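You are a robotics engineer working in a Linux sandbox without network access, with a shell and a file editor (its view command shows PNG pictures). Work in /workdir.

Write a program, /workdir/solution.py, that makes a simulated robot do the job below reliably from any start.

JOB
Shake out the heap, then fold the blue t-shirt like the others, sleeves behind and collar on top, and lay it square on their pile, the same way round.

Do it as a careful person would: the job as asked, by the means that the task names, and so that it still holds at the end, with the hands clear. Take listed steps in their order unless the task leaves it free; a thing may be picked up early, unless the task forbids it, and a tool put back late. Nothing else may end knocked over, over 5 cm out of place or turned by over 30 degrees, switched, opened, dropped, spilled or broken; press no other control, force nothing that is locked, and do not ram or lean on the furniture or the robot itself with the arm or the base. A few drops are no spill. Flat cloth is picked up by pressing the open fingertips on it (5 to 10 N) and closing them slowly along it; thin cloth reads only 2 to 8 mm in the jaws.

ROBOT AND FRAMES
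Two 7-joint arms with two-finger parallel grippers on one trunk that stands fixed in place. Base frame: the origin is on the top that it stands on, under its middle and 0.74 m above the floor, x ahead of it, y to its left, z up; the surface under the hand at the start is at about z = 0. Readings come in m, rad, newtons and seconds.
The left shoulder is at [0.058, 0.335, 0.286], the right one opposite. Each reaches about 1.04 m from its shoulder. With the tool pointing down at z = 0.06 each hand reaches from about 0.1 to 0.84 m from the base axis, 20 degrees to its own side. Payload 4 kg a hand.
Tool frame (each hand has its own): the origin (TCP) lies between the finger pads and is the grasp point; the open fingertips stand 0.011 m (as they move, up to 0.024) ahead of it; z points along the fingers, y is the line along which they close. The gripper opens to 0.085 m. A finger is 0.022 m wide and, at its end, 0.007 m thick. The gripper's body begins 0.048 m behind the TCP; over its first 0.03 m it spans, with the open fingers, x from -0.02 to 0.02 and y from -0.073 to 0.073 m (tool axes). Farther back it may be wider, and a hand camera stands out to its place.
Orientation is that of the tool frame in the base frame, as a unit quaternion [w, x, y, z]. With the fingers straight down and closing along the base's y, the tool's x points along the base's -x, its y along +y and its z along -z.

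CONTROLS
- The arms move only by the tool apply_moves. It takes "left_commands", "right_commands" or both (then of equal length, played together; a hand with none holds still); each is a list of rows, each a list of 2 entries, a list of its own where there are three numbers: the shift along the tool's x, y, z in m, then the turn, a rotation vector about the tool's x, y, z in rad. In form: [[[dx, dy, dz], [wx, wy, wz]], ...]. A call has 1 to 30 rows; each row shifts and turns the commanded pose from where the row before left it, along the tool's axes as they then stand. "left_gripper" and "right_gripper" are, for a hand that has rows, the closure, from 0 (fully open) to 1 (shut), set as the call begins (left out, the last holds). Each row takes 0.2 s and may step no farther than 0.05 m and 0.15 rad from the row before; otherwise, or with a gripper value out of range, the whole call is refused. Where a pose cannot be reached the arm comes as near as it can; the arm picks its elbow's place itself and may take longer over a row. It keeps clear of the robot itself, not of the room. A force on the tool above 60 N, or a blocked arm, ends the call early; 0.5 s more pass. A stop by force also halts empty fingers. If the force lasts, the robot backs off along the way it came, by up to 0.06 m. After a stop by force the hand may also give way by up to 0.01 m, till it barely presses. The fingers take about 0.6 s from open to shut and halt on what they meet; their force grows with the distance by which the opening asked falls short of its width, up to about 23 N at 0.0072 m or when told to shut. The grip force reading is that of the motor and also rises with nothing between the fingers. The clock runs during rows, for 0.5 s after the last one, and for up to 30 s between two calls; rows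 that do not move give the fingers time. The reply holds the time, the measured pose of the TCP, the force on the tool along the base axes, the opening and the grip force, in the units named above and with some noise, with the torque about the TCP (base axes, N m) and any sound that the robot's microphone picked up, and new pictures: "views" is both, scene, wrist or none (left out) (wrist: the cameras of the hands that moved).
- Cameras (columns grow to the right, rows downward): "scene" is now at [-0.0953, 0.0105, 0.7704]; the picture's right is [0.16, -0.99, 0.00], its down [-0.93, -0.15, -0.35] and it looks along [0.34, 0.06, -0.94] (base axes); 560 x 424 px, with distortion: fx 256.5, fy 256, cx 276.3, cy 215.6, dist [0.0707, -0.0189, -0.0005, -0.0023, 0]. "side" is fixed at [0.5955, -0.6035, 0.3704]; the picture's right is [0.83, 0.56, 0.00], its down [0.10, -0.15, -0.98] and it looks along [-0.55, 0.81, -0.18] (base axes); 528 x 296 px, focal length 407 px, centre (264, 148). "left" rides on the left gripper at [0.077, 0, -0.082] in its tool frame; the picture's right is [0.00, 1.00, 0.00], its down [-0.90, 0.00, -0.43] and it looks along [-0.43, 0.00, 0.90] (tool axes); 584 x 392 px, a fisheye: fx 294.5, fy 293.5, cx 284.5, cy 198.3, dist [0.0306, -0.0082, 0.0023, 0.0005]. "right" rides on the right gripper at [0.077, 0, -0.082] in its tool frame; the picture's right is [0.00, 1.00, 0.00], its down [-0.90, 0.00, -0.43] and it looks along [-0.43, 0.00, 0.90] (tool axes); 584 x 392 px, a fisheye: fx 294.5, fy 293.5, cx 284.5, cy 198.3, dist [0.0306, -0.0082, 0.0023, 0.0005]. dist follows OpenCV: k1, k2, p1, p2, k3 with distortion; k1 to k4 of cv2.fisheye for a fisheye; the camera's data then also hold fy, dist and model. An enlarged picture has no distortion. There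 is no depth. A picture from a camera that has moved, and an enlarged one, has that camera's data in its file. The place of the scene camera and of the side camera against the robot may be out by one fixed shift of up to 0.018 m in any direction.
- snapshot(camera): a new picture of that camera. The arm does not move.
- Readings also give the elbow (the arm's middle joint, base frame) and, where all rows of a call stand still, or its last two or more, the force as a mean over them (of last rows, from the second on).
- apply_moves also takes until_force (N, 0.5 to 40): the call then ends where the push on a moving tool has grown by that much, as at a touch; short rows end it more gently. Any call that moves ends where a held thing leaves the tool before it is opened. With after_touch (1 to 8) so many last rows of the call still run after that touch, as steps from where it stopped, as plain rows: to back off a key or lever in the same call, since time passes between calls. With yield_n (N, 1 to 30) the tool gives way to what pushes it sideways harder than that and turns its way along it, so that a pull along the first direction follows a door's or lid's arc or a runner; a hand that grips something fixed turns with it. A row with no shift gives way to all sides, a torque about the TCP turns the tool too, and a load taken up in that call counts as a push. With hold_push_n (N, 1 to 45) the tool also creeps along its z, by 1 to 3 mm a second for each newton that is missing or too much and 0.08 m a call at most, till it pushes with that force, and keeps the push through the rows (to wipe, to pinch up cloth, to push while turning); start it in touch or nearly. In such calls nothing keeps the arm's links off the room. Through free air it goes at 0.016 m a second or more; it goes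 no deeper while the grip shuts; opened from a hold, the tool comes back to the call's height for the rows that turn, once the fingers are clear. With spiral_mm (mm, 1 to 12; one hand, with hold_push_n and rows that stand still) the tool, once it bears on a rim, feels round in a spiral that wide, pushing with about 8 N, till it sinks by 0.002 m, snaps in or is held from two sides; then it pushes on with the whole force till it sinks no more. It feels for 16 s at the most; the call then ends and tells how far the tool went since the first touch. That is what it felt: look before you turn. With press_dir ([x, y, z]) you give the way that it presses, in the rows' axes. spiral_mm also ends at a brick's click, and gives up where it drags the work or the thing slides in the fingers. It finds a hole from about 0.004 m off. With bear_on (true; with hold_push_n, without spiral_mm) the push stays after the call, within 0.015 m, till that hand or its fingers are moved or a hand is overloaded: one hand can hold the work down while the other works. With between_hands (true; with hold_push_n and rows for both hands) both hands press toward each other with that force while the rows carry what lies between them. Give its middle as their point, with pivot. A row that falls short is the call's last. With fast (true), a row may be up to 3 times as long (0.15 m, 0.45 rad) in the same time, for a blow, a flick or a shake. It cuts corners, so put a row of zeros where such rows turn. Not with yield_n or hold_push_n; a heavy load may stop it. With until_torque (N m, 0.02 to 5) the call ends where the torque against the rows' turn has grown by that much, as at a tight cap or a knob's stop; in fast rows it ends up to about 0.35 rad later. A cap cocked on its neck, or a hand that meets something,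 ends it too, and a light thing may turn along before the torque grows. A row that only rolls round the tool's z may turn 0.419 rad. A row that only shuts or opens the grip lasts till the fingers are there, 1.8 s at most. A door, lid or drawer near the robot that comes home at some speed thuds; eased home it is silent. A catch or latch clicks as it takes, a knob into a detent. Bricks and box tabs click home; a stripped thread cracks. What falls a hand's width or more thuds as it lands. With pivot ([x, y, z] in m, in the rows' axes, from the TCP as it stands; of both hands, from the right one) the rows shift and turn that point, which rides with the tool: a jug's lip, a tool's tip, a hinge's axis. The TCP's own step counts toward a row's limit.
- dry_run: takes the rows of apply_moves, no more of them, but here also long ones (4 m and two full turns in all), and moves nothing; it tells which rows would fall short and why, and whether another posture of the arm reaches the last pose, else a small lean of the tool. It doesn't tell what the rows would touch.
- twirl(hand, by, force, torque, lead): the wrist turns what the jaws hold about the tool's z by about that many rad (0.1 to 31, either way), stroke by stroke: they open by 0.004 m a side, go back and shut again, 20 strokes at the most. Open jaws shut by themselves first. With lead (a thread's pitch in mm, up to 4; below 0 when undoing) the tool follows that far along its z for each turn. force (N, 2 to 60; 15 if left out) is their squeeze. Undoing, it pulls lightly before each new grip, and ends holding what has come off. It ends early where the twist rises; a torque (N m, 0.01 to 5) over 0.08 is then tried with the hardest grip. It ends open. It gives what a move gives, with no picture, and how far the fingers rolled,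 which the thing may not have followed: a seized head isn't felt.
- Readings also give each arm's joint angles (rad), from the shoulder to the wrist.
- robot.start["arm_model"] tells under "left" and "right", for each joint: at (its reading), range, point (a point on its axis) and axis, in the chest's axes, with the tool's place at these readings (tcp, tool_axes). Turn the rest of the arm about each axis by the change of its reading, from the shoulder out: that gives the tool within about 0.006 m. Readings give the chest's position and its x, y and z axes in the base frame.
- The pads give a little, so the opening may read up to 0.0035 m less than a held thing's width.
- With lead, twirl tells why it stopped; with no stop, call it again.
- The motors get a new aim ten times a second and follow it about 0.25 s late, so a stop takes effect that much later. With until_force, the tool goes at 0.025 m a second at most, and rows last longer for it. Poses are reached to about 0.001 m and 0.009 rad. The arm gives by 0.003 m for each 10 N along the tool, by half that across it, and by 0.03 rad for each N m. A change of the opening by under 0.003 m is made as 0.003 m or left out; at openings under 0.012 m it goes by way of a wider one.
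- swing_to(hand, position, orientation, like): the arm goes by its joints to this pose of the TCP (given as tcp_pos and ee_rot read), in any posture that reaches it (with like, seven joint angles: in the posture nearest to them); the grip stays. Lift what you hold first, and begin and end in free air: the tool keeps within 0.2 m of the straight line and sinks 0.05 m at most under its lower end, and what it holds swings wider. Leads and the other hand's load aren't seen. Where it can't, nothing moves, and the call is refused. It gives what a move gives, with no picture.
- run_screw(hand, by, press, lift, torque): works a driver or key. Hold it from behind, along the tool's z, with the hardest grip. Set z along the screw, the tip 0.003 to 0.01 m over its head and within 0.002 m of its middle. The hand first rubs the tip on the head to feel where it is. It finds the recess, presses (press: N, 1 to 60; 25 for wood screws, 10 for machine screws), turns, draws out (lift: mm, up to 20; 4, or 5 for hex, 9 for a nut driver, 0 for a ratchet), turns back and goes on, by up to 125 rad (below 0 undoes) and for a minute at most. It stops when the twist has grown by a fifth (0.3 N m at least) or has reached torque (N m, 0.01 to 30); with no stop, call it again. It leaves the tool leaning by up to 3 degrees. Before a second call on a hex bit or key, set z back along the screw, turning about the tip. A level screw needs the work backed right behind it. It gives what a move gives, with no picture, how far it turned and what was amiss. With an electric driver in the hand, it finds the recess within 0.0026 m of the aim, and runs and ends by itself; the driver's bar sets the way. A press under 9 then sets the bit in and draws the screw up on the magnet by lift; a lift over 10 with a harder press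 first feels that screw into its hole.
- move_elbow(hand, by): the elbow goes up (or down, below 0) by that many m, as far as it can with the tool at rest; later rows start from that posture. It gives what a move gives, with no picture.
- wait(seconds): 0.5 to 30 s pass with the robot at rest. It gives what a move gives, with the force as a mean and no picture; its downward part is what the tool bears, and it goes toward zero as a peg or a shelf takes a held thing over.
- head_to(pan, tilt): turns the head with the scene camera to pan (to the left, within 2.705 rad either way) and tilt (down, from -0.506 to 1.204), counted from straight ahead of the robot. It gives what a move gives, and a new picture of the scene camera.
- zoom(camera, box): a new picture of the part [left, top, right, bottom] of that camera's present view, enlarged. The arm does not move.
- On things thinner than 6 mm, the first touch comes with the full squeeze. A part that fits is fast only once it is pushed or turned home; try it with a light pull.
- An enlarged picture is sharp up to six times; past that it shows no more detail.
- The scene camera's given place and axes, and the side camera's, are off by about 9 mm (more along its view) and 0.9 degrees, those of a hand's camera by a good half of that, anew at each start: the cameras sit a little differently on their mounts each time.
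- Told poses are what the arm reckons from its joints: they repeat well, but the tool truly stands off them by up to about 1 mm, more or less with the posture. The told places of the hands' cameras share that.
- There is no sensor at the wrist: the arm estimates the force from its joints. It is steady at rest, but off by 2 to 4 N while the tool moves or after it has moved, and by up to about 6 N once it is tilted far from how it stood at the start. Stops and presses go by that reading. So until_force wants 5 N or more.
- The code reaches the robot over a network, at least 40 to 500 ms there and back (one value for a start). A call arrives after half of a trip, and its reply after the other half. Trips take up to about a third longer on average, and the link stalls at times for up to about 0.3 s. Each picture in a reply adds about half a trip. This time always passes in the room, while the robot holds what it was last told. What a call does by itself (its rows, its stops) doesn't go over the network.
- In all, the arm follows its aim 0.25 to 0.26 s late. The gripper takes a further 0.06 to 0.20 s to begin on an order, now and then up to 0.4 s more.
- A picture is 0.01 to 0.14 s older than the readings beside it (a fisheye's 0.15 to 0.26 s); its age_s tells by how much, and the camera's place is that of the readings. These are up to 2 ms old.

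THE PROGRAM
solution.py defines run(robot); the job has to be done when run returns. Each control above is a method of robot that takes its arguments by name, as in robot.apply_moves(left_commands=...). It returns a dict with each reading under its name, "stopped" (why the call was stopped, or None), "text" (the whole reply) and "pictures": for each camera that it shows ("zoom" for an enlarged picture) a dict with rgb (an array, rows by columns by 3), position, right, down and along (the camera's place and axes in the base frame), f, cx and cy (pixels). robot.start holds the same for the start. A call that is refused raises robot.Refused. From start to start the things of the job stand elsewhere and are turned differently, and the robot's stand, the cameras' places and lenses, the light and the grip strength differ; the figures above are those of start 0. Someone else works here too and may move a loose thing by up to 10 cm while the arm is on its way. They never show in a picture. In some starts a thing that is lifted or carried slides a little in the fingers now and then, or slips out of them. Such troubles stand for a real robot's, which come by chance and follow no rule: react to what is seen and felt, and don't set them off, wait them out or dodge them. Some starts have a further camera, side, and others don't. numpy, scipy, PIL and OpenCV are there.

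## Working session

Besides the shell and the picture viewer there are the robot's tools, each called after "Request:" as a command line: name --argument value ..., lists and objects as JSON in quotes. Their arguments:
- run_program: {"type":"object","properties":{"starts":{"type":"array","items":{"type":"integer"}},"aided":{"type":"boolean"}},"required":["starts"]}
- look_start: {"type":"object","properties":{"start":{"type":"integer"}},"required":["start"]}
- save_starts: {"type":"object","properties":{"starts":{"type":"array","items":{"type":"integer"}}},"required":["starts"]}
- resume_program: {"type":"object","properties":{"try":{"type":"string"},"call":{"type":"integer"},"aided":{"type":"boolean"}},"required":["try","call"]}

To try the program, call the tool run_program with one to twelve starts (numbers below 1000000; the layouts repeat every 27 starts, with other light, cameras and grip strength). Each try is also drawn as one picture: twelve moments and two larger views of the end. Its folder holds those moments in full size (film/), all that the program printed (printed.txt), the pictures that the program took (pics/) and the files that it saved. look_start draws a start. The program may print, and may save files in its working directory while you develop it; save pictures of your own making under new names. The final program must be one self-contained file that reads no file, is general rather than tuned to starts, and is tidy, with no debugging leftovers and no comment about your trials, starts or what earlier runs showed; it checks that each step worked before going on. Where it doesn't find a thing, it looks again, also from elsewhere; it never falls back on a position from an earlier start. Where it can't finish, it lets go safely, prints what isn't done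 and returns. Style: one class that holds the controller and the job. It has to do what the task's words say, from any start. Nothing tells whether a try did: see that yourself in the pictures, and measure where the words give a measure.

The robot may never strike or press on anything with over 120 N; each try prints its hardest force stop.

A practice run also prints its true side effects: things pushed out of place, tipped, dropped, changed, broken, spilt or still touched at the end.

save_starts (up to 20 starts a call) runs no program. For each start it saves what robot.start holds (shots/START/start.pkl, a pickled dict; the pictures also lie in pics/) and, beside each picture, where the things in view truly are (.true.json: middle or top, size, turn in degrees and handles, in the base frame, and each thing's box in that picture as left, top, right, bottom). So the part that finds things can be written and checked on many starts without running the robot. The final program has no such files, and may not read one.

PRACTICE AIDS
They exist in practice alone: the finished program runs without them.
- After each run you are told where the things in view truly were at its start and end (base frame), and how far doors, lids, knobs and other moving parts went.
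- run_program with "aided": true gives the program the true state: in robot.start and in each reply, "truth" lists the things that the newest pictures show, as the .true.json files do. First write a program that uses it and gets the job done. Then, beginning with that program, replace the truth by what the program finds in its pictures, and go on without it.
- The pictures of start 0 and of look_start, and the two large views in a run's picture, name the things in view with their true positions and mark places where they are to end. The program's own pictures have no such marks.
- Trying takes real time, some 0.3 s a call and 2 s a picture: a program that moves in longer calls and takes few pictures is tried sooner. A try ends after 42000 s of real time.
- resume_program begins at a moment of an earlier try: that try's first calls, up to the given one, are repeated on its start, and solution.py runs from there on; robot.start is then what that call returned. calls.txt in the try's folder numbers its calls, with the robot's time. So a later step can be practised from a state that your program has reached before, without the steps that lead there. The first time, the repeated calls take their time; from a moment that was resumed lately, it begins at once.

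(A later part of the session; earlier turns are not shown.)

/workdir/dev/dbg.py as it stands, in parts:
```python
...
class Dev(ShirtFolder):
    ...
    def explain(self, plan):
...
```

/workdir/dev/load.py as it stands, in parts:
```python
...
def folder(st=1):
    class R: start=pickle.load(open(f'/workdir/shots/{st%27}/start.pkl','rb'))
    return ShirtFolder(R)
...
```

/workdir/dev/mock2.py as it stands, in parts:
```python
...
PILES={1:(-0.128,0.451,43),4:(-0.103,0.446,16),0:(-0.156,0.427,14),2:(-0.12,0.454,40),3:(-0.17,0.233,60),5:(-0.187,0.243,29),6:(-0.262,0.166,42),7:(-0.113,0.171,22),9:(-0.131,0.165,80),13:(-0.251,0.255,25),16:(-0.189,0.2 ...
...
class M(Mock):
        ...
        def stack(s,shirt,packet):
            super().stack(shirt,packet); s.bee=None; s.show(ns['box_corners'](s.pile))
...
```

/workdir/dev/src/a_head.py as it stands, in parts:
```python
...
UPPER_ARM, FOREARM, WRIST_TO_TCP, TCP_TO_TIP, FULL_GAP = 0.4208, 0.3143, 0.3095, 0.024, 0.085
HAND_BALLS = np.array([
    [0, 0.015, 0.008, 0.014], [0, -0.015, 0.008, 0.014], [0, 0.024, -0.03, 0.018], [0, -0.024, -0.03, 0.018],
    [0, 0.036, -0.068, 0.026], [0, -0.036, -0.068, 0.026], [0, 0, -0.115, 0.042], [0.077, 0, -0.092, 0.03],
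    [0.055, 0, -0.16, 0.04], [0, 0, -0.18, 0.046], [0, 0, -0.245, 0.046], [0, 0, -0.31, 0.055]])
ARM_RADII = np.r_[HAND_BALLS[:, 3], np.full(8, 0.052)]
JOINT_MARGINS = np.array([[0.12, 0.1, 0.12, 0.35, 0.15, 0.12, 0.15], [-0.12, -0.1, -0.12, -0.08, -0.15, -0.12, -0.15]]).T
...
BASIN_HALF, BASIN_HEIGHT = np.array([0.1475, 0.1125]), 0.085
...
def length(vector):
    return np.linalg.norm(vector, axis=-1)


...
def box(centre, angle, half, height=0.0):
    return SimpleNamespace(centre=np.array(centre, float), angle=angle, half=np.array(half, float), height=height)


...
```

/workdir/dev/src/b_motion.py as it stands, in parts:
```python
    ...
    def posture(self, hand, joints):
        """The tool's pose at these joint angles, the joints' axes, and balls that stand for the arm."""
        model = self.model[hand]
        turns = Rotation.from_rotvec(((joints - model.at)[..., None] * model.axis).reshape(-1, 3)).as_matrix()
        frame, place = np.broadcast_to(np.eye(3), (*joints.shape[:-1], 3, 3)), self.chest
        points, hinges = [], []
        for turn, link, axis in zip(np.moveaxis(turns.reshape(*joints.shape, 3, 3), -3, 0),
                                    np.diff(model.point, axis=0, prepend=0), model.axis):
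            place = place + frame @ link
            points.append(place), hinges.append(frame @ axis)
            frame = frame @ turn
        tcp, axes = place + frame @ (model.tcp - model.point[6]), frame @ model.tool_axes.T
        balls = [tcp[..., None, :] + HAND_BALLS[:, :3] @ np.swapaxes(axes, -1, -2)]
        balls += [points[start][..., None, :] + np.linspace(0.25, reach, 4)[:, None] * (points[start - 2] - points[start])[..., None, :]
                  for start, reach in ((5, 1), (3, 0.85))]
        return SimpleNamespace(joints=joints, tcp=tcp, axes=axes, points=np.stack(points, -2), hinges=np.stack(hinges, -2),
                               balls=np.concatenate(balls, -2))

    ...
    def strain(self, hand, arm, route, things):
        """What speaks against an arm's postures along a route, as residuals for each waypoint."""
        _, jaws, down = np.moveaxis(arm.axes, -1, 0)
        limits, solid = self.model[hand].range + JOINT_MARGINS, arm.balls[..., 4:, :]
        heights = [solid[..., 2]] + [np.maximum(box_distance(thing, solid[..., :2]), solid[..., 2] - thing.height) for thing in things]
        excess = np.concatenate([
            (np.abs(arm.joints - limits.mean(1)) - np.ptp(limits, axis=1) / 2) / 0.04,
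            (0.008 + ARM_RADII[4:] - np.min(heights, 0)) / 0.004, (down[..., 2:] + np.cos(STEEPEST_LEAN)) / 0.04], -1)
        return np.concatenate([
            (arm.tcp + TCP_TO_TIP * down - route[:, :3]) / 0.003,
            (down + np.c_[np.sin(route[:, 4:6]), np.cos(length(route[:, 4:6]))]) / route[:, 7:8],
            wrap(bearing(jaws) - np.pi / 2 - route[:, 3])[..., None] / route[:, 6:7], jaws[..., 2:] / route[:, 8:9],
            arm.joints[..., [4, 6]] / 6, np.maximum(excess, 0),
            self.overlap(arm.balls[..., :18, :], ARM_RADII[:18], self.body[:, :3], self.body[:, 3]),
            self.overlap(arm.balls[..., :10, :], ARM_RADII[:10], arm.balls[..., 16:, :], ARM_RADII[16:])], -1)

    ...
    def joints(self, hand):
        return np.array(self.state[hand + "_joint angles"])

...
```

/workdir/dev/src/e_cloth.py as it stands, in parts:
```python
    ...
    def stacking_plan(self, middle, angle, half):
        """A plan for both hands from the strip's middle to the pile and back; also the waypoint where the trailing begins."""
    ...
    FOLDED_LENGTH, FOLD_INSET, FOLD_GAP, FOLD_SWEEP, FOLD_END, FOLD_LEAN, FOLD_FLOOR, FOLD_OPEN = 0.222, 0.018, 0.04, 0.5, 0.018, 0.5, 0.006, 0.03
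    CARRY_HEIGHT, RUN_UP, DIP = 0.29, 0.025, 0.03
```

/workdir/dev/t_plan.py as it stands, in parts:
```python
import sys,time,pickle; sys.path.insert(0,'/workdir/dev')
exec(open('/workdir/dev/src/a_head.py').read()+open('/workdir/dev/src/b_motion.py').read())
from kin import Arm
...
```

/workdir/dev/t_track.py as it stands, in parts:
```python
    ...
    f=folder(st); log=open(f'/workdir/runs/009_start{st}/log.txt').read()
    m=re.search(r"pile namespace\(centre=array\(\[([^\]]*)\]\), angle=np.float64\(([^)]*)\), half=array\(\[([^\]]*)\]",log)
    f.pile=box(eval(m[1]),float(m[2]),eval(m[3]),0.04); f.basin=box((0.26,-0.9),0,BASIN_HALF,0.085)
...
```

```bash
cd /workdir/dev; cat dbg.py x2.py x3.py; cat mock2.py all2.sh looks.py load.py
```

```text
import os, sys, time, pickle


class Dev(ShirtFolder):
    def __init__(self, robot):
        super().__init__(robot)
        self.st = int(os.environ.get('ST') or os.getcwd().split('start')[-1].split('_')[0])
        self.n, self.t0, self.truth = 0, time.time(), robot.start.get('truth') or []
        self.logf = open(os.environ.get('LOG', 'log.txt'), 'w'); self.k = 0; self.out = os.environ.get('OUT', '')

    def log(self, *a):
        print(*a, file=self.logf, flush=True)

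    def thing(self, word):
        return next((t for t in self.truth if word in t['name']), None)

    def call(self, control, **kw):
        t = time.time(); self.n += 1
        try:
            out = super().call(control, **kw)
        except self.robot.Refused as e:
            self.log(self.n, control, 'REFUSED', e); raise
        rows = max([len(v) for k, v in kw.items() if k.endswith('commands')] or [0])
        who = '<'.join([f.name for f in __import__('traceback').extract_stack()[-2::-1] if f.name not in ('move', 'travel', 'call')][:3])
        self.log('%d %s[%s] %s clock %s real %.0f/%.0f %s' % (self.n, control, rows or '', who, out.get('clock'), time.time() - t, time.time() - self.t0, 'STOP ' + out['stopped'] if out.get('stopped') else ''))
        if 'left_tcp_pos' in out and control in ('apply_moves', 'swing_to'):
            for h in HANDS:
                if h + '_commands' in kw or kw.get('hand') == h:
                    w = self.here(h)
                    self.log('    ', h[0], 'tip', w[:3].round(4).tolist(), 'yaw/lean', w[3:6].round(2).tolist(), 'F', out[h + '_force'], 'gap', out[h + '_finger_gap'], out[h + '_finger_force'], np.round(out[h + '_joint angles'], 1).tolist())
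        for l in out['text'].split('\n'):
            if not l.startswith(('clock', 'left_', 'right_', 'chest', 'head pan', 'left joints', 'right joints', 'taken')) and 'cy of its own' not in l and l != out.get('stopped'): self.log('     |', l)
        if out.get('truth'):
            self.truth = [t for t in self.truth if t['name'] not in [u['name'] for u in out['truth']]] + out['truth']
            t = self.thing('blue t')
            line = str((t['own_corners'], t['neck'], t['lies_open'], t['top_z'])) if t else ''
            if line != getattr(self, 'tline', ''): self.log('     T', line)
            self.tline = line
        return out

    def explain(self, plan):
        T = plan.terms ** 2; n = (T.shape[1] - 20) // len(plan.hands); o = {}
        for i, h in enumerate(plan.hands):
            t = T[:, i * n:(i + 1) * n]; k = 0
            for name, m in (('pos', 3), ('lean', 3), ('yaw', 1), ('lev', 1), ('roll', 2), ('lim', 7), ('floor', 16), ('steep', 1), ('body', 18), ('self', 10)):
                v = t[:, k:k + m].sum(1); k += m
                if v.sum() > 4: o[h[0] + name] = '%d@%d' % (v.sum(), np.searchsorted(plan.keys, v.argmax()))
        v = T[:, -20:].sum(1)
        if v.sum() > 3: o['arms'] = '%d@%d' % (v.sum(), np.searchsorted(plan.keys, v.argmax()))
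        o['smooth'] = round(plan.cost - T.sum()); return o

    def easiest(self, drafts, things):
        t = time.time(); plan = super().easiest(drafts, things)
        self.log('  PLAN cost %.0f strain %.1f handicap %.0f' % (plan.cost, plan.strain, plan.handicap), sys._getframe(1).f_code.co_name, 'of', len(drafts), '%.1fs' % (time.time() - t), self.explain(plan))
        return plan

    def follow(self, plan, first, last, **options):
        who = sys._getframe(1).f_code.co_name
        if who in ('tuck', 'stack', 'lay_out') and 'views' not in options: options['views'] = 'both'
        if who == 'stack' and options.get('step') == 0.025: super().follow(plan, first, first + 1, **options); first += 1
        if who == 'let_go' and 'gap' in options and sys._getframe(2).f_code.co_name != 'lay_out': options['views'] = 'wrist'
        reply = super().follow(plan, first, last, **options)
        miss = max(length(self.pose(h)[0] - a.tcp[plan.keys[last]]) for h, a in plan.arms.items())
        drift = max(np.abs(self.joints(h) - a.joints[plan.keys[last]]).max() for h, a in plan.arms.items())
        if miss > 0.005 or drift > 0.35: self.log('  MISS %.3f drift %.2f' % (miss, drift), {h: a.joints[plan.keys[last]].round(1).tolist() for h, a in plan.arms.items()})
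        return reply

    def look(self, *a, **k):
        shirt = super().look(*a, **k); self.k += 1
        self.log('  LOOK', self.k, 'share %.2f' % shirt.share, 'emblem', shirt.emblem, self.thing('blue t'))
        self.save()
        pickle.dump(dict(picture=shirt.picture, overview=shirt.overview, rim=shirt.rim, mount=self.mount, table=self.table, pile=self.pile, basin=self.basin, truth=self.truth, n=self.n), open(self.out + 'look%02d.pkl' % self.k, 'wb'))
        return shirt

    def save(self):
        pickle.dump({k: v for k, v in vars(self).items() if k not in ('robot', 'logf', 'state', 'truth')}, open(self.out + 'self.pkl', 'wb'))


def run(robot):
    f = Dev(robot)
    try:
        trial(f, robot)
    except Exception as e:
        import traceback; f.log(traceback.format_exc()); print('ERR', repr(e)[:150], traceback.extract_tb(e.__traceback__)[-1].lineno)
    print('real', round(time.time() - f.t0), 'clock', f.state['clock'])


VARIANTS = [{}] * 6
ORDER = []


def trial(f, robot):
    V = VARIANTS[ORDER.index(f.st) if f.st in ORDER else f.st % 6]; vars(f).update(V); f.log(V)
    f.survey(); f.log('table', f.table, 'pile', f.pile)
    f.make_room(); f.log('basin', f.basin, f.thing('basin'), 'middle', f.middle, 'spots', [(round(float(r), 3), p.round(2).tolist(), round(np.degrees(a))) for r, p, a in f.flat_spots])
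    story, ends, shakes = [], 0, 0
    try:
        for attempt in range(9):
            try:
                shirt = f.look(); misfit, frame = f.fit_front(shirt) if shirt.emblem is not None else (1, None)
                f.log('  FRONT %.4f' % misfit, frame); story.append('%.2f/%.0f' % (shirt.share, 1000 * min(misfit, 0.099)))
                if misfit < 0.008 and shakes:
                    f.heaped = False
                    f.log('  FLANKS', [f.flank(shirt, frame, s).round(3).tolist() for s in (1, -1)])
                    if frame.spread: story.append('tuck'); f.tuck(shirt, frame, frame.spread[0]); continue
                    story.append('strip %s' % (2 * f.squared(shirt, frame.angle).half).round(3)); f.stack(shirt, frame); break
                shakes += 1
                if shakes == 5 or not f.heaped: return
                misfit, frame = f.fit_hem(shirt); f.log('  HEM %.4f' % misfit, frame)
                if misfit < 0.009: story.append('hem'); f.shake_by_hem(shirt, frame)
                else: story.append('ends'); ends += 1; f.shake_by_ends(shirt, [0, 0.7, -0.7, 0, 1][ends - 1])
            except Setback as e:
                story.append(str(e)[:30]); f.log('  SETBACK', e)
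                if 'strip' in story[-2]: return
                f.park()
        shirt = f.look(f.pile_view, 0.05); sq = f.squared(shirt, f.pile.angle)
        story.append('on pile %s off %s turn %.2f' % ((2 * sq.half).round(3), local(f.pile, sq.centre).round(3), sq.angle - f.pile.angle))
    finally:
        print(story); f.log(story)
        f.park(); f.restore_basin()


def trial(f, robot):
    f.park(); views = [f.turn_head(FRONT_VIEW)]
    for pan in (2.0, -2.0, 1.0, -1.0, 2.7):
        f.pile_view = dict(pan=pan, tilt=1.2); views.append(f.turn_head(f.pile_view)); f.table = f.find_table(views); f.pile = f.find_pile(views[-1])
        if f.pile: break
    f.call('wait', seconds=0.5); t = f.thing('yellow'); f.log('table', f.table, 'pile', f.pile, t)
    print('PILE', f.st % 27, f.pile.centre.round(3), round(np.degrees(f.pile.angle)), t and t['centre'])
    f.basin = box((0.26, -0.9), 0, BASIN_HALF, 0.085)
    plan, over = f.stacking_plan(np.array([0.36, 0.0]), np.radians(98 if f.st % 2 else 45), 0.074)
    f.log(plan.keys, over)
    probes = []
    def probe(hand, target, name):
        p, R = f.pose(hand); d = np.r_[np.array(target) - p[:2], 0]; d /= length(d)
        rows = [[R.inv().apply(d * 0.005).tolist(), [0, 0, 0]]] * 30
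        r = robot.dry_run(**{hand + '_commands': rows}); f.log('PROBE', name, hand, r['text'][:700])
        probes.append(dict(name=name, hand=hand, d=d, q={h: f.joints(h) for h in HANDS}, text=r['text']))
        pickle.dump(probes, open('probes.pkl', 'wb'))
    for h, a in plan.arms.items(): f.swing(h, a, plan.keys[5])
    f.move({h: [] for h in HANDS}, rest=1, gap=0.008)
    for k in range(5, len(plan.keys) - 1):
        f.follow(plan, k, k + 1, **(dict(views='scene') if k in (over - 1, over, over + 2) else {}))
        if k < over + 3 and (k >= over - 2):
            probe('right', (0.06, 0.335), 'col%d' % (k + 1 - over)); probe('right', (0, 0), 'mast%d' % (k + 1 - over))
        if k in (5, over + 2): probe('left', f.pose('right')[0][:2], 'hands'); probe('left', (0.06, 0.335), 'own')
    print('through', round(plan.cost))
import pickle, json, sys, os, glob, numpy as np, cv2, time
from mock0 import *
from layouts import layout
PILES={1:(-0.128,0.451,43),4:(-0.103,0.446,16),0:(-0.156,0.427,14),2:(-0.12,0.454,40),3:(-0.17,0.233,60),5:(-0.187,0.243,29),6:(-0.262,0.166,42),7:(-0.113,0.171,22),9:(-0.131,0.165,80),13:(-0.251,0.255,25),16:(-0.189,0.276,52),19:(-0.229,0.112,113),24:(-0.096,0.179,24),25:(-0.171,0.402,73)}
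def rd(b):
    p={k:np.array(v) if isinstance(v,list) else v for k,v in json.load(open(b+'.json')).items()}; p['rgb']=cv2.imread(b+'.png')[:,:,::-1].copy(); return p
class M(Mock):
    """pictures of run 007 where there are any"""
    def __init__(s,st):
        super().__init__(st); s.pan=0; s.gap={h:0.085 for h in s.arm}; s.w={h:0 for h in s.arm}
        N=[n[:-4] for n in sorted(glob.glob(f'/workdir/runs/007_start{st if st in (27,34,36,127,52,33) else 27}/pics/*.png')) if '/000' not in n]
        Z=[n for n in N if n.endswith('zoom')]; S=[n for n in N if n.endswith('scene')]; bef=lambda z:[x for x in S if x<z][-1]
        s.P=dict(front=rd(bef(Z[0])),zf=rd(Z[0]),back=rd(bef(Z[1])),zb=rd(Z[1]),**{h:[rd(n) for n in N if n.endswith(h)][:2] for h in s.arm})
    def rep(s,txt=''):
        o=super().rep(txt)
        for h in s.arm: o[h+'_finger_gap']=max(s.gap[h],0.004)
        o['pictures']={'scene':s.P['back' if s.pan else 'front']}; return o
    def apply_moves(s,**kw):
        for h in s.arm:
            if h+'_gripper' in kw: assert 0<=kw[h+'_gripper']<=1,kw[h+'_gripper']; s.gap[h]=0.085*(1-kw[h+'_gripper'])
        json.dumps(kw)
        if 'until_force' in kw:
            for h in s.arm:
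                if h+'_commands' in kw: r=kw[h+'_commands']; kw[h+'_commands']=r[:max(len(r)-(5 if len(r)>14 else 11),1)]
        return super().apply_moves(**kw)
    def head_to(s,pan,tilt): s.pan=pan; return s.rep()
    def dry_run(s,**k): return dict(text='every row is in reach')
    def snapshot(s,camera):
        if camera=='scene': return dict(text='clock',pictures=s.rep()['pictures'])
        s.w[camera]+=1; return dict(text='clock',pictures={camera:s.P[camera][(s.w[camera]-1)%2]})
    def zoom(s,camera,box): json.dumps(box); return dict(text='clock',pictures={'zoom':s.P['zb' if s.pan else 'zf']})
def main(st):
    ns={}; exec(compile(open('/workdir/solution.py').read(),'/workdir/solution.py','exec'),ns); globals().update({k:v for k,v in ns.items() if k in ('box','placed','OUTLINE','local','unit','length','bearing','lifted','HANDS','CELL','BASIN_HALF')})
    Dev=ns['Dev']; real=st in (27,34,36,127,52,33); L=layout(st)
    class D(Dev):
        poly=None; bee=None
        def synth(s,poly,pic):
            pic=dict(pic,camera='scene'); pic['rgb']=np.full_like(pic['rgb'],150); cv2.fillPoly(pic['rgb'],[(s.project(pic,lifted(poly,0.003))*16).astype(np.int32)],(50,110,150),cv2.LINE_AA,4)
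            if s.bee is not None: cv2.fillPoly(pic['rgb'],[(s.project(pic,lifted(s.bee+0.025*unit(np.arange(0,6.2,0.3)),0.003))*16).astype(np.int32)],(220,180,30),cv2.LINE_AA,4)
            return pic
        def show(s,poly):
            s.poly=poly
            for k,q in (('front','front'),('zf','front'),('back','back'),('zb','back')): s.robot.P[k]=s.synth(poly,s.robot.P[q])
        def survey(s):
            if real: return super().survey()
            s.park(); s.table=box(*L['table']); x,y,a=PILES.get(st%27,(L['table'][0][0]-0.22,L['table'][0][1]+0.27,10+st*37%90)); s.pile=box((x,y),np.radians(a),(0.11,0.089),0.04); s.pile_view=dict(pan=2,tilt=1.2)
            s.show(L['heap']+ns['turned'](unit(np.arange(0,6.28,0.2))*[0.078,0.115],L['table'][1]+np.pi/4))
        def find_basin(s,*a): return super().find_basin(*a) if real else (1,box(*L['basin'],0.085))
        def close_ups(s,*a):
            p=super().close_ups(*a); return p if s.poly is None else []
        def print_shows(s): super().print_shows(); return bool(int(os.environ.get('FACE',st%2)))
        def let_go(s,plan,*args):
            a,b=(s.here(h) for h in HANDS); super().let_go(plan,*args)
            if sys._getframe(1).f_code.co_name!='lay_out': return
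            d=bearing(a[:2]-b[:2])+np.pi/2; back=plan.arms['left'].tcp[plan.keys[3]][:2]-a[:2]
            fr=box((a[:2]+b[:2])/2,ns['wrap'](d if unit(d)@back>0 else d+np.pi),(0,0)); s.log('  LAID %.2f %.2f %.0f'%(*fr.centre,np.degrees(fr.angle))); s.lays=getattr(s,'lays',0)+1
            h=np.array([[-0.02,0.22],[0.03,0.22],[0.07,0.155],[0.29,0.152]])
            s.bee=placed(fr,(0.28,0)) if s.lays>1 else None
            s.show(placed(fr,np.vstack([h,h[::-1]*(1,-1)]) if s.lays==1 else OUTLINE-(0.02,0)))
        def tuck(s,shirt,frame,side):
            super().tuck(shirt,frame,side); p=local(frame,ns['along_edges'](s.poly,200)); p[:,1]=side*np.minimum(side*p[:,1],0.0915); s.show(placed(frame,p))
        def stack(s,shirt,packet):
            super().stack(shirt,packet); s.bee=None; s.show(ns['box_corners'](s.pile))
    ns["Dev"]=D
    os.environ['ST']=str(st); os.environ['LOG']='/tmp/mock%s.txt'%st; os.environ['OUT']='/tmp/m_'; ns['run'](M(st))
if __name__=='__main__':
    for st in sys.argv[1:]: main(int(st))
#!/bin/bash
export OMP_NUM_THREADS=1 OPENBLAS_NUM_THREADS=1
one(){ for st in "$@"; do out=$(python3 mock2.py $st | grep -E "ERR|^\[" | grep -vE "on pile"); echo "$st $(grep 'PLAN cost' /tmp/mock$st.txt | grep -v close_ups | awk '{printf "%s:%s ",substr($8,1,3),$3}') short $(grep -c SHORT /tmp/mock$st.txt) miss $(grep -c MISS /tmp/mock$st.txt) $(grep LAID /tmp/mock$st.txt | tail -1) hcp $(grep 'PLAN.*lay_out' /tmp/mock$st.txt | tail -1 | awk '{print $7}') $out"; done; }
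one 0 1 2 3 4 5 6 7 9 11 13 > /tmp/o1 & one 16 19 20 24 25 26 54 60 61 73 > /tmp/o2; wait; cat /tmp/o1 /tmp/o2
from load import *
def sheet(run,sts,out='/tmp/a.png',sel=None,cell=0.002,half=0.27):
    rows=[]
    for st in sts:
        f=folder(st); ims=[]
        N=sorted(glob.glob(f'/workdir/runs/{run}_start{st}/look*.pkl'))
        for n in (N if sel is None else N[sel]):
            d=pickle.load(open(n,'rb')); f.mount=d['mount']; c=(d['rim'].min(0)+d['rim'].max(0))/2
            col,s,pl=f.top_view(d['picture'],box(c,0,(half,half)),cell,0.05 if c[0]<0.05 else 0.004); im=show(col*s[...,None]+128*~s[...,None])
            cv2.putText(im,f'{st}/{n[-6:-4]}',(3,14),0,0.5,(0,0,255),1); ims.append(im)
        rows.append(np.hstack(ims))
    w=max(r.shape[1] for r in rows); cv2.imwrite(out,np.vstack([np.pad(r,((0,0),(0,w-r.shape[1]),(0,0))) for r in rows]))
if __name__=='__main__':
    sheet(sys.argv[1],[int(a) for a in sys.argv[2].split(',')],sel=eval(sys.argv[3]) if len(sys.argv)>3 else None,cell=float(sys.argv[4]) if len(sys.argv)>4 else 0.002,half=float(sys.argv[5]) if len(sys.argv)>5 else 0.27)
import sys,time,pickle,json,os; sys.path.insert(0,'/workdir/dev')
PARTS=[n for n in ('a_head','b_motion','c_see','d_room','e_cloth','f_job') if os.path.exists('/workdir/dev/src/'+n+'.py')]
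SRC=''.join(open('/workdir/dev/src/'+n+'.py').read() for n in PARTS)
exec(compile(SRC,'sol','exec'))
from layouts import layout
def pic(path,cam=None):
    p=json.load(open(path+'.json')); p['rgb']=cv2.imread(path+'.png')[:,:,::-1].copy(); p['camera']=cam or {'zoom':'scene'}.get(path.split('_')[-1],path.split('_')[-1]); return p
def folder(st=1):
    class R: start=pickle.load(open(f'/workdir/shots/{st%27}/start.pkl','rb'))
    return ShirtFolder(R)
def show(im): return np.clip(np.transpose(im,(1,0,2))[::-1,::-1,::-1],0,255).astype(np.uint8).copy()
import glob,ast
def pics(run):
    return [n[:-4] for n in sorted(glob.glob(f'/workdir/runs/{run}/pics/*.png')) if not os.path.basename(n).startswith('000')]
def survey7(st):
    N=pics(f'007_start{st}'); Z=[n for n in N if n.endswith('zoom')]; S=[n for n in N if n.endswith('scene')]; W=[n for n in N if n.endswith(('left','right'))]
    before=lambda z: [s for s in S if s<z][-1]
    PT=[ast.literal_eval(l[3:]) for l in open(f'/workdir/runs/007_start{st}/log.txt') if l.startswith('PT')][-1]
    B=[ast.literal_eval(l[2:]) for l in open(f'/workdir/runs/007_start{st}/log.txt') if l.startswith('B ')]
    return SimpleNamespace(front=pic(before(Z[0])),zf=pic(Z[0]),back=pic(before(Z[1])),zb=pic(Z[1]),wr=[pic(w) for w in W[:4]],aside=pic(before(Z[2])),za=pic(Z[2]),hover=[pic(W[4]),pic(W[-1])],pw=pic(W[5]),PT=PT,Ba=B[3])
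```

```bash
cd /workdir/dev; cat t_probe2.py; cat mock0.py | head -80; cat draw.py; cat layouts.py | head -40
```

```text
from load import *
f=folder(1); D=pickle.load(open('/tmp/probes.pkl','rb'))
E=[e for e in D if e['why']=='he other arm' and e['hand']=='right']
def gaps(p):
    out=[]
    for e in E:
        a,b=f.posture('right',e['q']['right']),f.posture('left',e['q']['left'])
        up=(b.points[3]-b.points[1]); up/=length(up); ax=b.hinges[1]
        extra=np.array([b.points[1]+p[0]*ax,b.points[1]-p[1]*ax,b.points[1]+0.08*up+p[3]*ax,b.points[1]+0.16*up+p[4]*ax,b.points[1]+0.24*up,b.points[1]+0.32*up])
        r=np.r_[p[2],p[2],p[5],p[5],p[6],p[6]]
        g=length(a.balls[:,None]-extra)-ARM_RADII[:,None]-r; out.append((g.min(),*np.unravel_index(g.argmin(),g.shape)))
    return np.array(out)
best=None
for s in (1,-1):
    r=least_squares(lambda p:np.r_[gaps(p)[:,0],0.1*(p-[0.03,0.03,0.05,0,0,0.05,0.05])],[0.03,0.03,0.05,0.015*s,0.01*s,0.05,0.05],loss='soft_l1',f_scale=0.004); print(r.x.round(3),gaps(r.x)[:,0].std())
    if best is None or r.cost<best.cost: best=r
for e,g in zip(E,gaps(best.x)): print(e['st'],e['name'],g.round(3),end=' ; ')
import pickle, json, sys, os, numpy as np
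from kin import *
class Refused(Exception): pass
class Mock:
    Refused=Refused
    def __init__(s,st):
        s.start=pickle.load(open(f'/workdir/shots/{st%27}/start.pkl','rb'))
        s.start['truth']=json.load(open(f'/workdir/shots/{st%27}/pics/000_scene.true.json'))['things']
        s.arm={h:Arm(s.start,h) for h in ('left','right')}; s.q={h:np.array(s.start[h+'_joint angles']) for h in s.arm}; s.t=0; s.hook=None
    def rep(s,txt=''):
        o=dict(clock=round(s.t,1),stopped=None,text='clock\n'+txt if txt else 'clock',pictures={})
        for h in s.arm:
            p,R,P,A=s.arm[h].fk(s.q[h]); x=Rot.from_matrix(R).as_quat()
            o.update({h+'_tcp_pos':p.round(4).tolist(),h+'_ee_rot':x[[3,0,1,2]].tolist(),h+'_force':0,h+'_finger_gap':0,h+'_finger_force':0,h+'_joint angles':s.q[h].round(2).tolist()})
        if s.hook: s.hook(s,o)
        return o
    def apply_moves(s,**kw):
        txt=''
        for h in s.arm:
            rows=kw.get(h+'_commands')
            if rows is None: continue
            assert 1<=len(rows)<=30; n=len(rows); k=3 if kw.get('fast') else 1
            p,R,_,_=s.arm[h].fk(s.q[h])
            for i,(d,w) in enumerate(rows):
                assert np.linalg.norm(d)<=0.05*k and np.linalg.norm(w)<=0.15*k
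                p=p+R@d; R=R@Rot.from_rotvec(w).as_matrix()
                s.q[h],e1,e2=s.arm[h].ik(p,R,s.q[h])
                if e1>0.002 or e2>0.01: txt+=f'SHORT {h} row {i} {e1:.3f} {e2:.3f} {s.q[h].round(2)}\n'
        s.t+=0.2*n+0.8
        return s.rep(txt)
    def swing_to(s,hand,position,orientation,like=None):
        s.q[hand],e1,e2=s.arm[hand].ik(np.array(position),Rot.from_quat(np.array(orientation)[[1,2,3,0]]).as_matrix(),like); s.t+=3
        return s.rep('SHORT swing' if e1>0.002 or e2>0.01 else '')
    def head_to(s,**k): s.t+=2; return s.rep()
    def wait(s,seconds): s.t+=seconds; return s.rep()
    def zoom(s,**k): return dict(text='clock')
    snapshot=zoom
if __name__=='__main__':
    ns={}; exec(open('/workdir/solution.py').read(),ns)
    for st in sys.argv[1:]:
        os.environ['ST']=st; m=Mock(int(st))
        def hook(s,o):
            if s.t>22:
                a,b=(0.65,0.22) if st in('19','73') else (0.25,0.68)
                o['truth']=[dict(name='shirt',own_corners=[[b,0.03,0],[b,-0.27,0],[a,0.1,0],[a,-0.34,0]],neck=[a,-0.12,0],lies_open=1,top_z=0)]
        m.hook=hook
        ns['run'](m)
from load import *
PILES={0:(-0.156,0.427,14),1:(-0.128,0.451,43),4:(-0.103,0.446,16),2:(-0.12,0.454,40),3:(-0.17,0.233,60),5:(-0.187,0.243,29),6:(-0.262,0.166,42),7:(-0.113,0.171,22),9:(-0.131,0.165,80),13:(-0.251,0.255,25),16:(-0.189,0.276,52),19:(-0.229,0.112,113),24:(-0.096,0.179,24),25:(-0.171,0.402,73)}
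def px(p,S=230): p=np.asarray(p,float); return np.round(np.stack([190-p[...,1]*S,200-p[...,0]*S],-1)).astype(np.int32)
def base(i):
    L=layout(i); im=np.full((370,380,3),255,np.uint8)
    cv2.fillPoly(im,[px(box_corners(box(*L['table'])))],(200,220,235))
    cv2.polylines(im,[px(box_corners(box(*L['basin'])))],True,(90,90,90),1)
    for c,r in (((0,0),0.05),((0.06,0.335),0.05),((0.06,-0.335),0.05)): cv2.circle(im,px(c).tolist(),int(r*230),(0,0,0),-1)
    if i in PILES:
        x,y,a=PILES[i]; p=box((x,y),np.radians(a),(0.11,0.089)); cv2.fillPoly(im,[px(box_corners(p))],(0,200,230)); cv2.circle(im,px(placed(p,(0.09,0))).tolist(),5,(0,0,200),-1)
    cv2.circle(im,px((0.06,-0.335)).tolist(),int(0.7*230),(255,0,0),1)
    cv2.putText(im,str(i),(3,14),0,0.5,(0,0,255),1); return im
if __name__=='__main__':
    ims=[base(i) for i in sorted(PILES)]+[base(8),base(10)]
    cv2.imwrite('/tmp/a.png',np.vstack([np.hstack(ims[i:i+4]) for i in range(0,16,4)]))
import json, numpy as np
def R2(a): return np.array([[np.cos(a),-np.sin(a)],[np.sin(a),np.cos(a)]])
def layout(i):
    t=json.load(open(f'/workdir/shots/{i%27}/pics/000_scene.true.json'))['things']
    sh=[a for a in t if 'shirt' in a['name']][0]; b=[a for a in t if 'basin' in a['name']][0]
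    ang=0 if i%27==19 else -np.pi/4
    c=np.array(sh['centre'][:2]); varB=sh['neck'][0]>c[0]
    cen=c-R2(ang)@(np.array([0.145,0.048]) if varB else np.array([0.135,0.032]))
    return dict(table=(cen,ang,(0.6,0.4)),basin=(np.array(b['centre'][:2]),np.radians(b['yaw']),(0.1475,0.1125)),heap=c,varB=varB,truth=t)
def sdbox(P,c,a,h,r=0):
    q=np.abs((P-c)@R2(a))-np.array(h)+r
    return np.linalg.norm(np.maximum(q,0),axis=-1)+np.minimum(q.max(-1),0)-r
```

```bash
cd /workdir/dev; python3 - <<'E'
import re
def sub(f,a,b):
    s=open(f).read(); assert s.count(a)==1,(f,a,s.count(a)); open(f,'w').write(s.replace(a,b))
sub('src/a_head.py','[0.077, 0, -0.092, 0.03],','[0.077, 0, -0.092, 0.038],')
sub('src/a_head.py','ARM_RADII = np.r_[HAND_BALLS[:, 3], np.full(8, 0.052)]',
'''UPPER_ARM_BALLS = np.array([[0.32, 0, 0, 0.06], [0.24, 0, 0, 0.06], [0.16, 0.015, 0, 0.062], [0.08, 0.01, 0, 0.058],
                            [0, 0.065, 0, 0.062], [0, -0.015, 0, 0.06]])
ARM_RADII = np.r_[HAND_BALLS[:, 3], np.full(4, 0.052), UPPER_ARM_BALLS[:, 3]]''')
sub('src/b_motion.py','''        balls = [tcp[..., None, :] + HAND_BALLS[:, :3] @ np.swapaxes(axes, -1, -2)]
        balls += [points[start][..., None, :] + np.linspace(0.25, reach, 4)[:, None] * (points[start - 2] - points[start])[..., None, :]
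                  for start, reach in ((5, 1), (3, 0.85))]
''','''        balls = [tcp[..., None, :] + HAND_BALLS[:, :3] @ np.swapaxes(axes, -1, -2),
                 points[5][..., None, :] + np.linspace(0.25, 1, 4)[:, None] * (points[3] - points[5])[..., None, :],
                 points[1][..., None, :] + UPPER_ARM_BALLS[:, :2] @ np.stack([(points[3] - points[1]) / UPPER_ARM, hinges[1]], -2)]
''')
sub('src/b_motion.py','''            (0.008 + ARM_RADII[4:]''','''            (0.6 - np.hypot(arm.joints[..., [1, 5]], np.cos(arm.joints[..., [2, 4]]))) / 0.08,
            (0.008 + ARM_RADII[4:]''')
sub('dbg.py','n = (T.shape[1] - 20)','n = (T.shape[1] - 22)')
sub('dbg.py',"('lim', 7), ('floor', 16)","('lim', 7), ('sing', 2), ('floor', 18)")
sub('dbg.py','T[:, -20:]','T[:, -22:]')
new='8:(-0.116,0.479,56),10:(-0.129,0.444,45),11:(-0.231,0.361,11),12:(-0.093,0.446,45),14:(-0.148,0.414,78),15:(-0.124,0.427,46),17:(-0.093,0.193,39),18:(-0.155,0.251,52),20:(-0.166,0.408,56),21:(-0.091,0.483,66),22:(-0.202,0.333,36),'
for f in ('mock2.py','draw.py'): sub(f,'PILES={','PILES={'+new)
E
cat > t_stack.py <<'E'
from load import *
from draw import PILES
exec(open('dbg.py').read().split('def run')[0])
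os.environ['ST']='1'; os.environ['LOG']='/dev/null'
def dev(st):
    class R: start=pickle.load(open(f'/workdir/shots/{st%27}/start.pkl','rb'))
    f=Dev(R); x,y,a=PILES[st]; f.pile=box((x,y),np.radians(a),(0.11,0.089),0.04); f.basin=box((0.26,-0.9),0,BASIN_HALF,0.085); return f
if __name__=='__main__':
  V=eval(sys.argv[2]) if len(sys.argv)>2 else {}
  for st in (eval(sys.argv[1]) or sorted(PILES)):
    f=dev(st); vars(f).update(V); t=time.time()
    plan,over=f.stacking_plan(np.array([0.36,0.0]),np.radians(98 if st%2 else 45),0.074); k=plan.keys
    print(st,PILES[st],'cost %.0f strain %.0f over %d'%(plan.cost,plan.strain,over),f.explain(plan),'lean',[np.arccos(-a.axes[k[over]:k[over+3]+1,2,2]).max().round(2) for a in plan.arms.values()],'%.1fs'%(time.time()-t))
E
export OMP_NUM_THREADS=1 OPENBLAS_NUM_THREADS=1
python3 t_stack.py "[0,1,2,4,8,10,11,12,14,15,20,21]" > /tmp/o1 & python3 t_stack.py "[22,25,3,5,6,7,9,13,16,17,18,19,24]" > /tmp/o2; wait; cat /tmp/o1 /tmp/o2 | sed 's/np.float64//g'
python3 - <<'E'
from load import *
f=folder(1); D=pickle.load(open('/tmp/probes.pkl','rb'))
for e in D:
    if e['why']=='he other arm':
        a,b=f.posture('right',e['q']['right']),f.posture('left',e['q']['left'])
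        g=length(a.balls[:,None]-b.balls)-ARM_RADII[:,None]-ARM_RADII
        print(e['hand'][0],e['name'],g.min().round(3),*np.unravel_index(g.argmin(),g.shape),end=' ; ')
E
```

```text
0 (-0.156, 0.427, 14) cost 171 strain 59 over 10 {'llean': '12@4', 'lroll': '4@2', 'rpos': '23@11', 'rlean': '25@14', 'ryaw': '9@11', 'rbody': '20@11', 'arms': '8@11', 'smooth': 63} lean [(0.27), (0.54)] 7.2s
1 (-0.128, 0.451, 43) cost 57 strain 5 over 10 {'llean': '7@13', 'rlean': '13@14', 'smooth': 28} lean [(0.29), (0.62)] 5.4s
2 (-0.12, 0.454, 40) cost 60 strain 3 over 9 {'llean': '10@4', 'lroll': '4@2', 'rlean': '8@13', 'smooth': 33} lean [(0.38), (0.64)] 5.3s
4 (-0.103, 0.446, 16) cost 308 strain 49 over 10 {'llean': '12@10', 'lroll': '4@2', 'rpos': '42@10', 'rlean': '47@14', 'ryaw': '33@11', 'rroll': '5@12', 'rbody': '22@10', 'arms': '14@10', 'smooth': 121} lean [(0.97), (0.99)] 5.4s
8 (-0.116, 0.479, 56) cost 69 strain 3 over 9 {'llean': '12@4', 'lroll': '4@2', 'rlean': '13@9', 'smooth': 33} lean [(0.42), (0.87)] 2.1s
10 (-0.129, 0.444, 45) cost 65 strain 5 over 9 {'llean': '12@4', 'lroll': '4@2', 'rlean': '13@13', 'smooth': 31} lean [(0.3), (0.63)] 5.2s
11 (-0.231, 0.361, 11) cost 101 strain 20 over 11 {'llean': '8@15', 'rlean': '42@14', 'smooth': 39} lean [(0.23), (0.65)] 3.6s
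12 (-0.093, 0.446, 45) cost 207 strain 37 over 9 {'llean': '11@9', 'lroll': '4@2', 'rpos': '11@11', 'rlean': '29@13', 'ryaw': '17@11', 'rsteep': '6@11', 'rbody': '8@11', 'arms': '15@9', 'smooth': 91} lean [(0.61), (1.07)] 7.0s
14 (-0.148, 0.414, 78) cost 102 strain 9 over 9 {'llean': '13@4', 'lroll': '4@2', 'rlean': '12@9', 'ryaw': '9@11', 'rroll': '4@11', 'arms': '3@14', 'smooth': 51} lean [(0.41), (0.95)] 2.8s
15 (-0.124, 0.427, 46) cost 58 strain 5 over 10 {'llean': '7@13', 'rlean': '13@14', 'smooth': 28} lean [(0.26), (0.55)] 4.5s
20 (-0.166, 0.408, 56) cost 120 strain 22 over 9 {'llean': '12@4', 'lroll': '4@2', 'rlean': '31@13', 'ryaw': '11@10', 'rsteep': '4@10', 'arms': '3@10', 'smooth': 45} lean [(0.42), (1.05)] 3.9s
21 (-0.091, 0.483, 66) cost 60 strain 3 over 10 {'llean': '7@10', 'rlean': '11@11', 'smooth': 32} lean [(0.38), (0.92)] 2.9s
22 (-0.202, 0.333, 36) cost 79 strain 13 over 9 {'llean': '8@13', 'rlean': '30@13', 'rroll': '5@11', 'smooth': 28} lean [(0.27), (0.43)] 5.4s
25 (-0.171, 0.402, 73) cost 54 strain 2 over 10 {'llean': '5@4', 'rlean': '7@10', 'rroll': '5@13', 'smooth': 29} lean [(0.36), (0.66)] 4.6s
3 (-0.17, 0.233, 60) cost 64 strain 12 over 10 {'llean': '5@14', 'rlean': '24@14', 'smooth': 25} lean [(0.3), (0.33)] 2.8s
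5 (-0.187, 0.243, 29) cost 79 strain 17 over 10 {'llean': '7@13', 'rlean': '37@14', 'smooth': 25} lean [(0.22), (0.45)] 2.4s
6 (-0.262, 0.166, 42) cost 101 strain 24 over 8 {'llean': '8@12', 'rlean': '58@12', 'rroll': '4@10', 'smooth': 26} lean [(0.22), (0.65)] 2.6s
7 (-0.113, 0.171, 22) cost 78 strain 17 over 10 {'llean': '7@14', 'lroll': '4@20', 'rlean': '36@14', 'smooth': 23} lean [(0.65), (0.45)] 3.1s
9 (-0.131, 0.165, 80) cost 92 strain 39 over 9 {'llean': '9@13', 'rpos': '7@13', 'rlean': '31@13', 'rbody': '13@13', 'smooth': 22} lean [(0.25), (0.28)] 2.7s
13 (-0.251, 0.255, 25) cost 91 strain 20 over 10 {'llean': '4@14', 'rlean': '50@14', 'rroll': '4@15', 'smooth': 25} lean [(0.34), (0.58)] 3.5s
16 (-0.189, 0.276, 52) cost 71 strain 12 over 9 {'llean': '8@13', 'rlean': '26@13', 'rroll': '5@10', 'smooth': 26} lean [(0.29), (0.4)] 3.5s
17 (-0.093, 0.193, 39) cost 64 strain 13 over 10 {'llean': '4@14', 'rlean': '28@14', 'smooth': 22} lean [(0.42), (0.32)] 3.8s
18 (-0.155, 0.251, 52) cost 81 strain 10 over 9 {'llean': '6@13', 'rlean': '21@13', 'ryaw': '4@9', 'rroll': '5@12', 'arms': '3@10', 'smooth': 30} lean [(0.3), (0.45)] 4.0s
19 (-0.229, 0.112, 113) cost 151 strain 62 over 10 {'llean': '14@13', 'rlean': '44@14', 'rlim': '7@14', 'rsteep': '6@14', 'arms': '8@14', 'smooth': 53} lean [(0.97), (0.51)] 4.7s
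24 (-0.096, 0.179, 24) cost 94 strain 14 over 9 {'lpos': '6@9', 'llean': '12@9', 'lroll': '5@2', 'rlean': '33@13', 'smooth': 26} lean [(0.96), (0.38)] 3.6s
l hands -0.048 7 4 ; r col-1 -0.006 0 21 ; r col0 -0.01 4 19 ; r mast0 -0.001 3 21 ; r col1 0.004 6 19 ; r mast1 0.004 6 19 ; l hands -0.049 7 6 ; r col-1 -0.017 4 19 ; r col0 -0.017 4 19 ; r col1 -0.0 4 21 ; r col2 -0.005 11 17 ; r col3 -0.006 12 18 ; l hands -0.035 7 4 ; r col-1 -0.002 11 14 ; r col0 0.01 6 19 ; r mast0 0.01 6 19 ; l hands -0.034 7 4 ; r col-1 0.004 11 16 ; r col0 -0.005 6 19 ; r col1 0.002 9 19 ; r mast1 0.013 6 21 ; l hands -0.064 8 9 ; l hands -0.035 7 6 ; r col-1 -0.004 4 19 ; r col0 -0.007 6 19 ; r mast0 -0.005 4 19 ; l hands -0.049 7 6 ; r col-1 -0.01 4 19 ; r col0 -0.009 0 20 ; r col1 -0.009 4 20 ; r col2 -0.013 11 17 ; r col3 -0.018 11 18 ; r col-1 -0.006 1 21 ; r col0 -0.001 1 21 ; r col1 -0.004 3 21 ; r col2 -0.005 11 17 ; r col3 -0.007 11 18 ; l hands -0.042 7 4 ; r col-1 -0.007 4 19 ; r col0 -0.004 6 19 ; r col1 0.012 7 6 ; r mast1 0.014 7 6 ; r col2 -0.005 11 18 ; r col3 -0.003 11 18 ; l own -0.047 7 6 ; l hands -0.054 7 6 ; r col-1 -0.003 4 19 ; r col0 -0.011 9 18 ; r mast0 -0.004 6 19 ; r col1 -0.004 9 19 ; r mast1 0.004 9 19 ; r col2 -0.007 12 18 ; r col3 -0.007 12 18 ; l hands -0.059 7 6 ; l own -0.056 7 6 ; l hands -0.043 6 7 ; r col-1 -0.012 5 19 ; r col0 -0.005 1 21 ; r col1 0.002 7 21 ; r mast1 0.002 5 21 ; r col2 -0.004 11 18 ; r col3 -0.014 11 18 ; l hands -0.028 7 4 ; r col-1 -0.005 0 21 ; l hands -0.042 7 6 ; r col-1 -0.007 0 21 ; r col0 -0.004 6 19 ; r mast0 0.007 5 21 ; r col1 0.004 9 19 ; r mast1 0.009 6 21 ; l hands -0.064 8 9 ; l own -0.06 8 9 ; 
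```

```bash
cd /workdir/dev; sed -i 's/\[0, 0.065, 0, 0.062\]/[0, 0.03, 0, 0.06]/' src/a_head.py; sed -i 's/CARRY_HEIGHT, RUN_UP, DIP = 0.29, 0.025, 0.03/CARRY_HEIGHT, RUN_UP, DIP = 0.29, 0.015, 0.025/' src/e_cloth.py
python3 - <<'E'
s=open('x2.py').read()
s=s.replace("VARIANTS = [{}] * 6\nORDER = []","VARIANTS = [{}, dict(TUCK_LEAN=0.8, FOLD_LEAN=0.8), dict(TUCK_GAP=0.036, OVERSHOOT=0.025), {}, dict(TUCK_CLEAR=0.0, FOLD_GAP=0.055), dict(WIPE_RISE=0.016, FOLD_SWEEP=0)]\nORDER = [28, 29, 35, 30, 43, 34]")
open('x2.py','w').write(s)
E
./build.sh dbg.py x2.py; export OMP_NUM_THREADS=1 OPENBLAS_NUM_THREADS=1; (python3 mock2.py 28 29 35 & python3 mock2.py 30 43 34; wait) 2>&1 | cut -c1-250; grep -h "PLAN.*stack" /tmp/mock{28,29,35,30,43,34}.txt; python3 t_stack.py "[0,4,12,14,20]" | sed 's/np.float64//g'; python3 -c "
import json
for t in json.load(open('/workdir/shots/1/pics/000_scene.true.json'))['things']: print(t)"; grep -h "^table" /workdir/runs/009_start15/log.txt | cut -c1-900
```

```text
['0.21/99', 'ends', '0.78/99', 'hem', '1.03/5', 'tuck', '0.79/4', 'tuck', '0.57/4', 'strip [0.432 0.186]', 'on pile [0.222 0.174] off [-0.013 -0.015] turn 0.00']
real 14 clock 227.7
['0.21/99', 'ends', '0.78/99', 'hem', '1.03/5', 'tuck', '0.80/4', 'tuck', '0.57/4', 'strip [0.432 0.186]', 'on pile [0.222 0.174] off [-0.012 -0.015] turn 0.00']
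real 16 clock 224.3
['0.21/99', 'ends', '0.78/99', 'hem', '1.03/5', 'tuck', '0.80/4', 'tuck', '0.57/4', 'strip [0.432 0.186]', 'on pile [0.222 0.174] off [-0.017 -0.01 ] turn 0.00']
real 16 clock 231.5
['0.21/99', 'ends', '0.78/99', 'hem', '1.03/5', 'tuck', '0.80/4', 'tuck', '0.57/4', 'strip [0.432 0.186]', 'on pile [0.222 0.168] off [-0.003 -0.004] turn 0.00']
real 15 clock 228.1
['0.21/99', 'ends', '0.78/99', 'hem', '1.03/5', 'tuck', '0.80/4', 'tuck', '0.57/4', 'strip [0.435 0.186]', 'on pile [0.222 0.168] off [-0.004 -0.008] turn 0.00']
real 13 clock 226.1
['0.18/99', 'ends', '0.78/99', 'hem', '1.03/5', 'tuck', '0.79/4', 'tuck', '0.57/4', 'strip [0.432 0.186]', 'on pile [0.222 0.168] off [ 0.    -0.005] turn 0.00']
real 22 clock 247.7
  PLAN cost 192 strain 71.8 handicap 0 stacking_plan of 2 3.1s {'llean': '17@3', 'rpos': '34@11', 'rlean': '35@13', 'ryaw': '4@11', 'rsteep': '4@11', 'rbody': '19@11', 'arms': '13@11', 'smooth': 54}
  PLAN cost 86 strain 15.8 handicap 0 stacking_plan of 4 5.0s {'llean': '10@14', 'rlean': '33@14', 'smooth': 33}
  PLAN cost 131 strain 21.6 handicap 0 stacking_plan of 4 4.9s {'llean': '8@10', 'rlean': '29@14', 'ryaw': '23@11', 'rroll': '5@1', 'rsteep': '6@11', 'smooth': 53}
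  PLAN cost 64 strain 11.9 handicap 0 stacking_plan of 4 3.0s {'llean': '6@13', 'rlean': '24@13', 'rroll': '4@10', 'smooth': 25}
  PLAN cost 62 strain 11.2 handicap 0 stacking_plan of 4 2.5s {'llean': '4@14', 'rlean': '24@14', 'rroll': '4@12', 'smooth': 23}
  PLAN cost 90 strain 17.8 handicap 0 stacking_plan of 4 2.9s {'llean': '5@13', 'lroll': '5@1', 'rlean': '47@13', 'smooth': 25}
0 (-0.156, 0.427, 14) cost 95 strain 14 over 10 {'llean': '14@13', 'lroll': '4@2', 'rlean': '28@14', 'arms': '3@15', 'smooth': 36} lean [(0.24), (0.43)] 4.9s
4 (-0.103, 0.446, 16) cost 140 strain 20 over 10 {'llean': '11@4', 'lroll': '4@2', 'rpos': '15@11', 'rlean': '16@13', 'ryaw': '5@10', 'rsteep': '8@10', 'rbody': '5@11', 'arms': '11@11', 'smooth': 58} lean [(0.3), (0.54)] 6.4s
12 (-0.093, 0.446, 45) cost 63 strain 3 over 9 {'llean': '11@4', 'lroll': '4@2', 'rlean': '10@13', 'smooth': 32} lean [(0.33), (0.67)] 4.3s
14 (-0.148, 0.414, 78) cost 60 strain 2 over 9 {'llean': '9@4', 'lroll': '4@2', 'rlean': '10@10', 'smooth': 31} lean [(0.38), (0.75)] 2.6s
20 (-0.166, 0.408, 56) cost 66 strain 6 over 9 {'llean': '12@4', 'lroll': '4@2', 'rlean': '16@13', 'smooth': 29} lean [(0.33), (0.63)] 4.9s
{'name': 'blue t-shirt', 'centre': [0.224, 0.033, 0.033], 'corners': [[0.254, -0.085, 0.004], [0.31, 0.099, 0.008], [0.194, 0.138, 0.03], [0.162, -0.033, 0.004]], 'top_z': 0.116, 'own_corners': [[0.275, -0.02, 0.002], [0.226, 0.021, 0.002], [0.263, 0.131, 0.001], [0.209, -0.063, 0.001]], 'lies_open': 0.2, 'neck': [0.173, 0.109, 0.002], 'box': [225, 229, 300, 281]}
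{'name': 'washing basin', 'centre': [0.584, -0.014, 0.043], 'size': [0.295, 0.225, 0.085], 'yaw': -43.0, 'tilt': 0, 'foot_top_z': [0.0, 0.085], 'box': [223, 117, 320, 206]}
table namespace(centre=array([0.03969134, 0.08909545]), angle=np.float64(0.7853981633974483), half=array([0.399, 0.609]), height=0.0) pile namespace(centre=array([-0.12400273,  0.43250175]), angle=np.float64(0.8028514559173914), half=array([0.10875, 0.08775]), height=0.04) None
```

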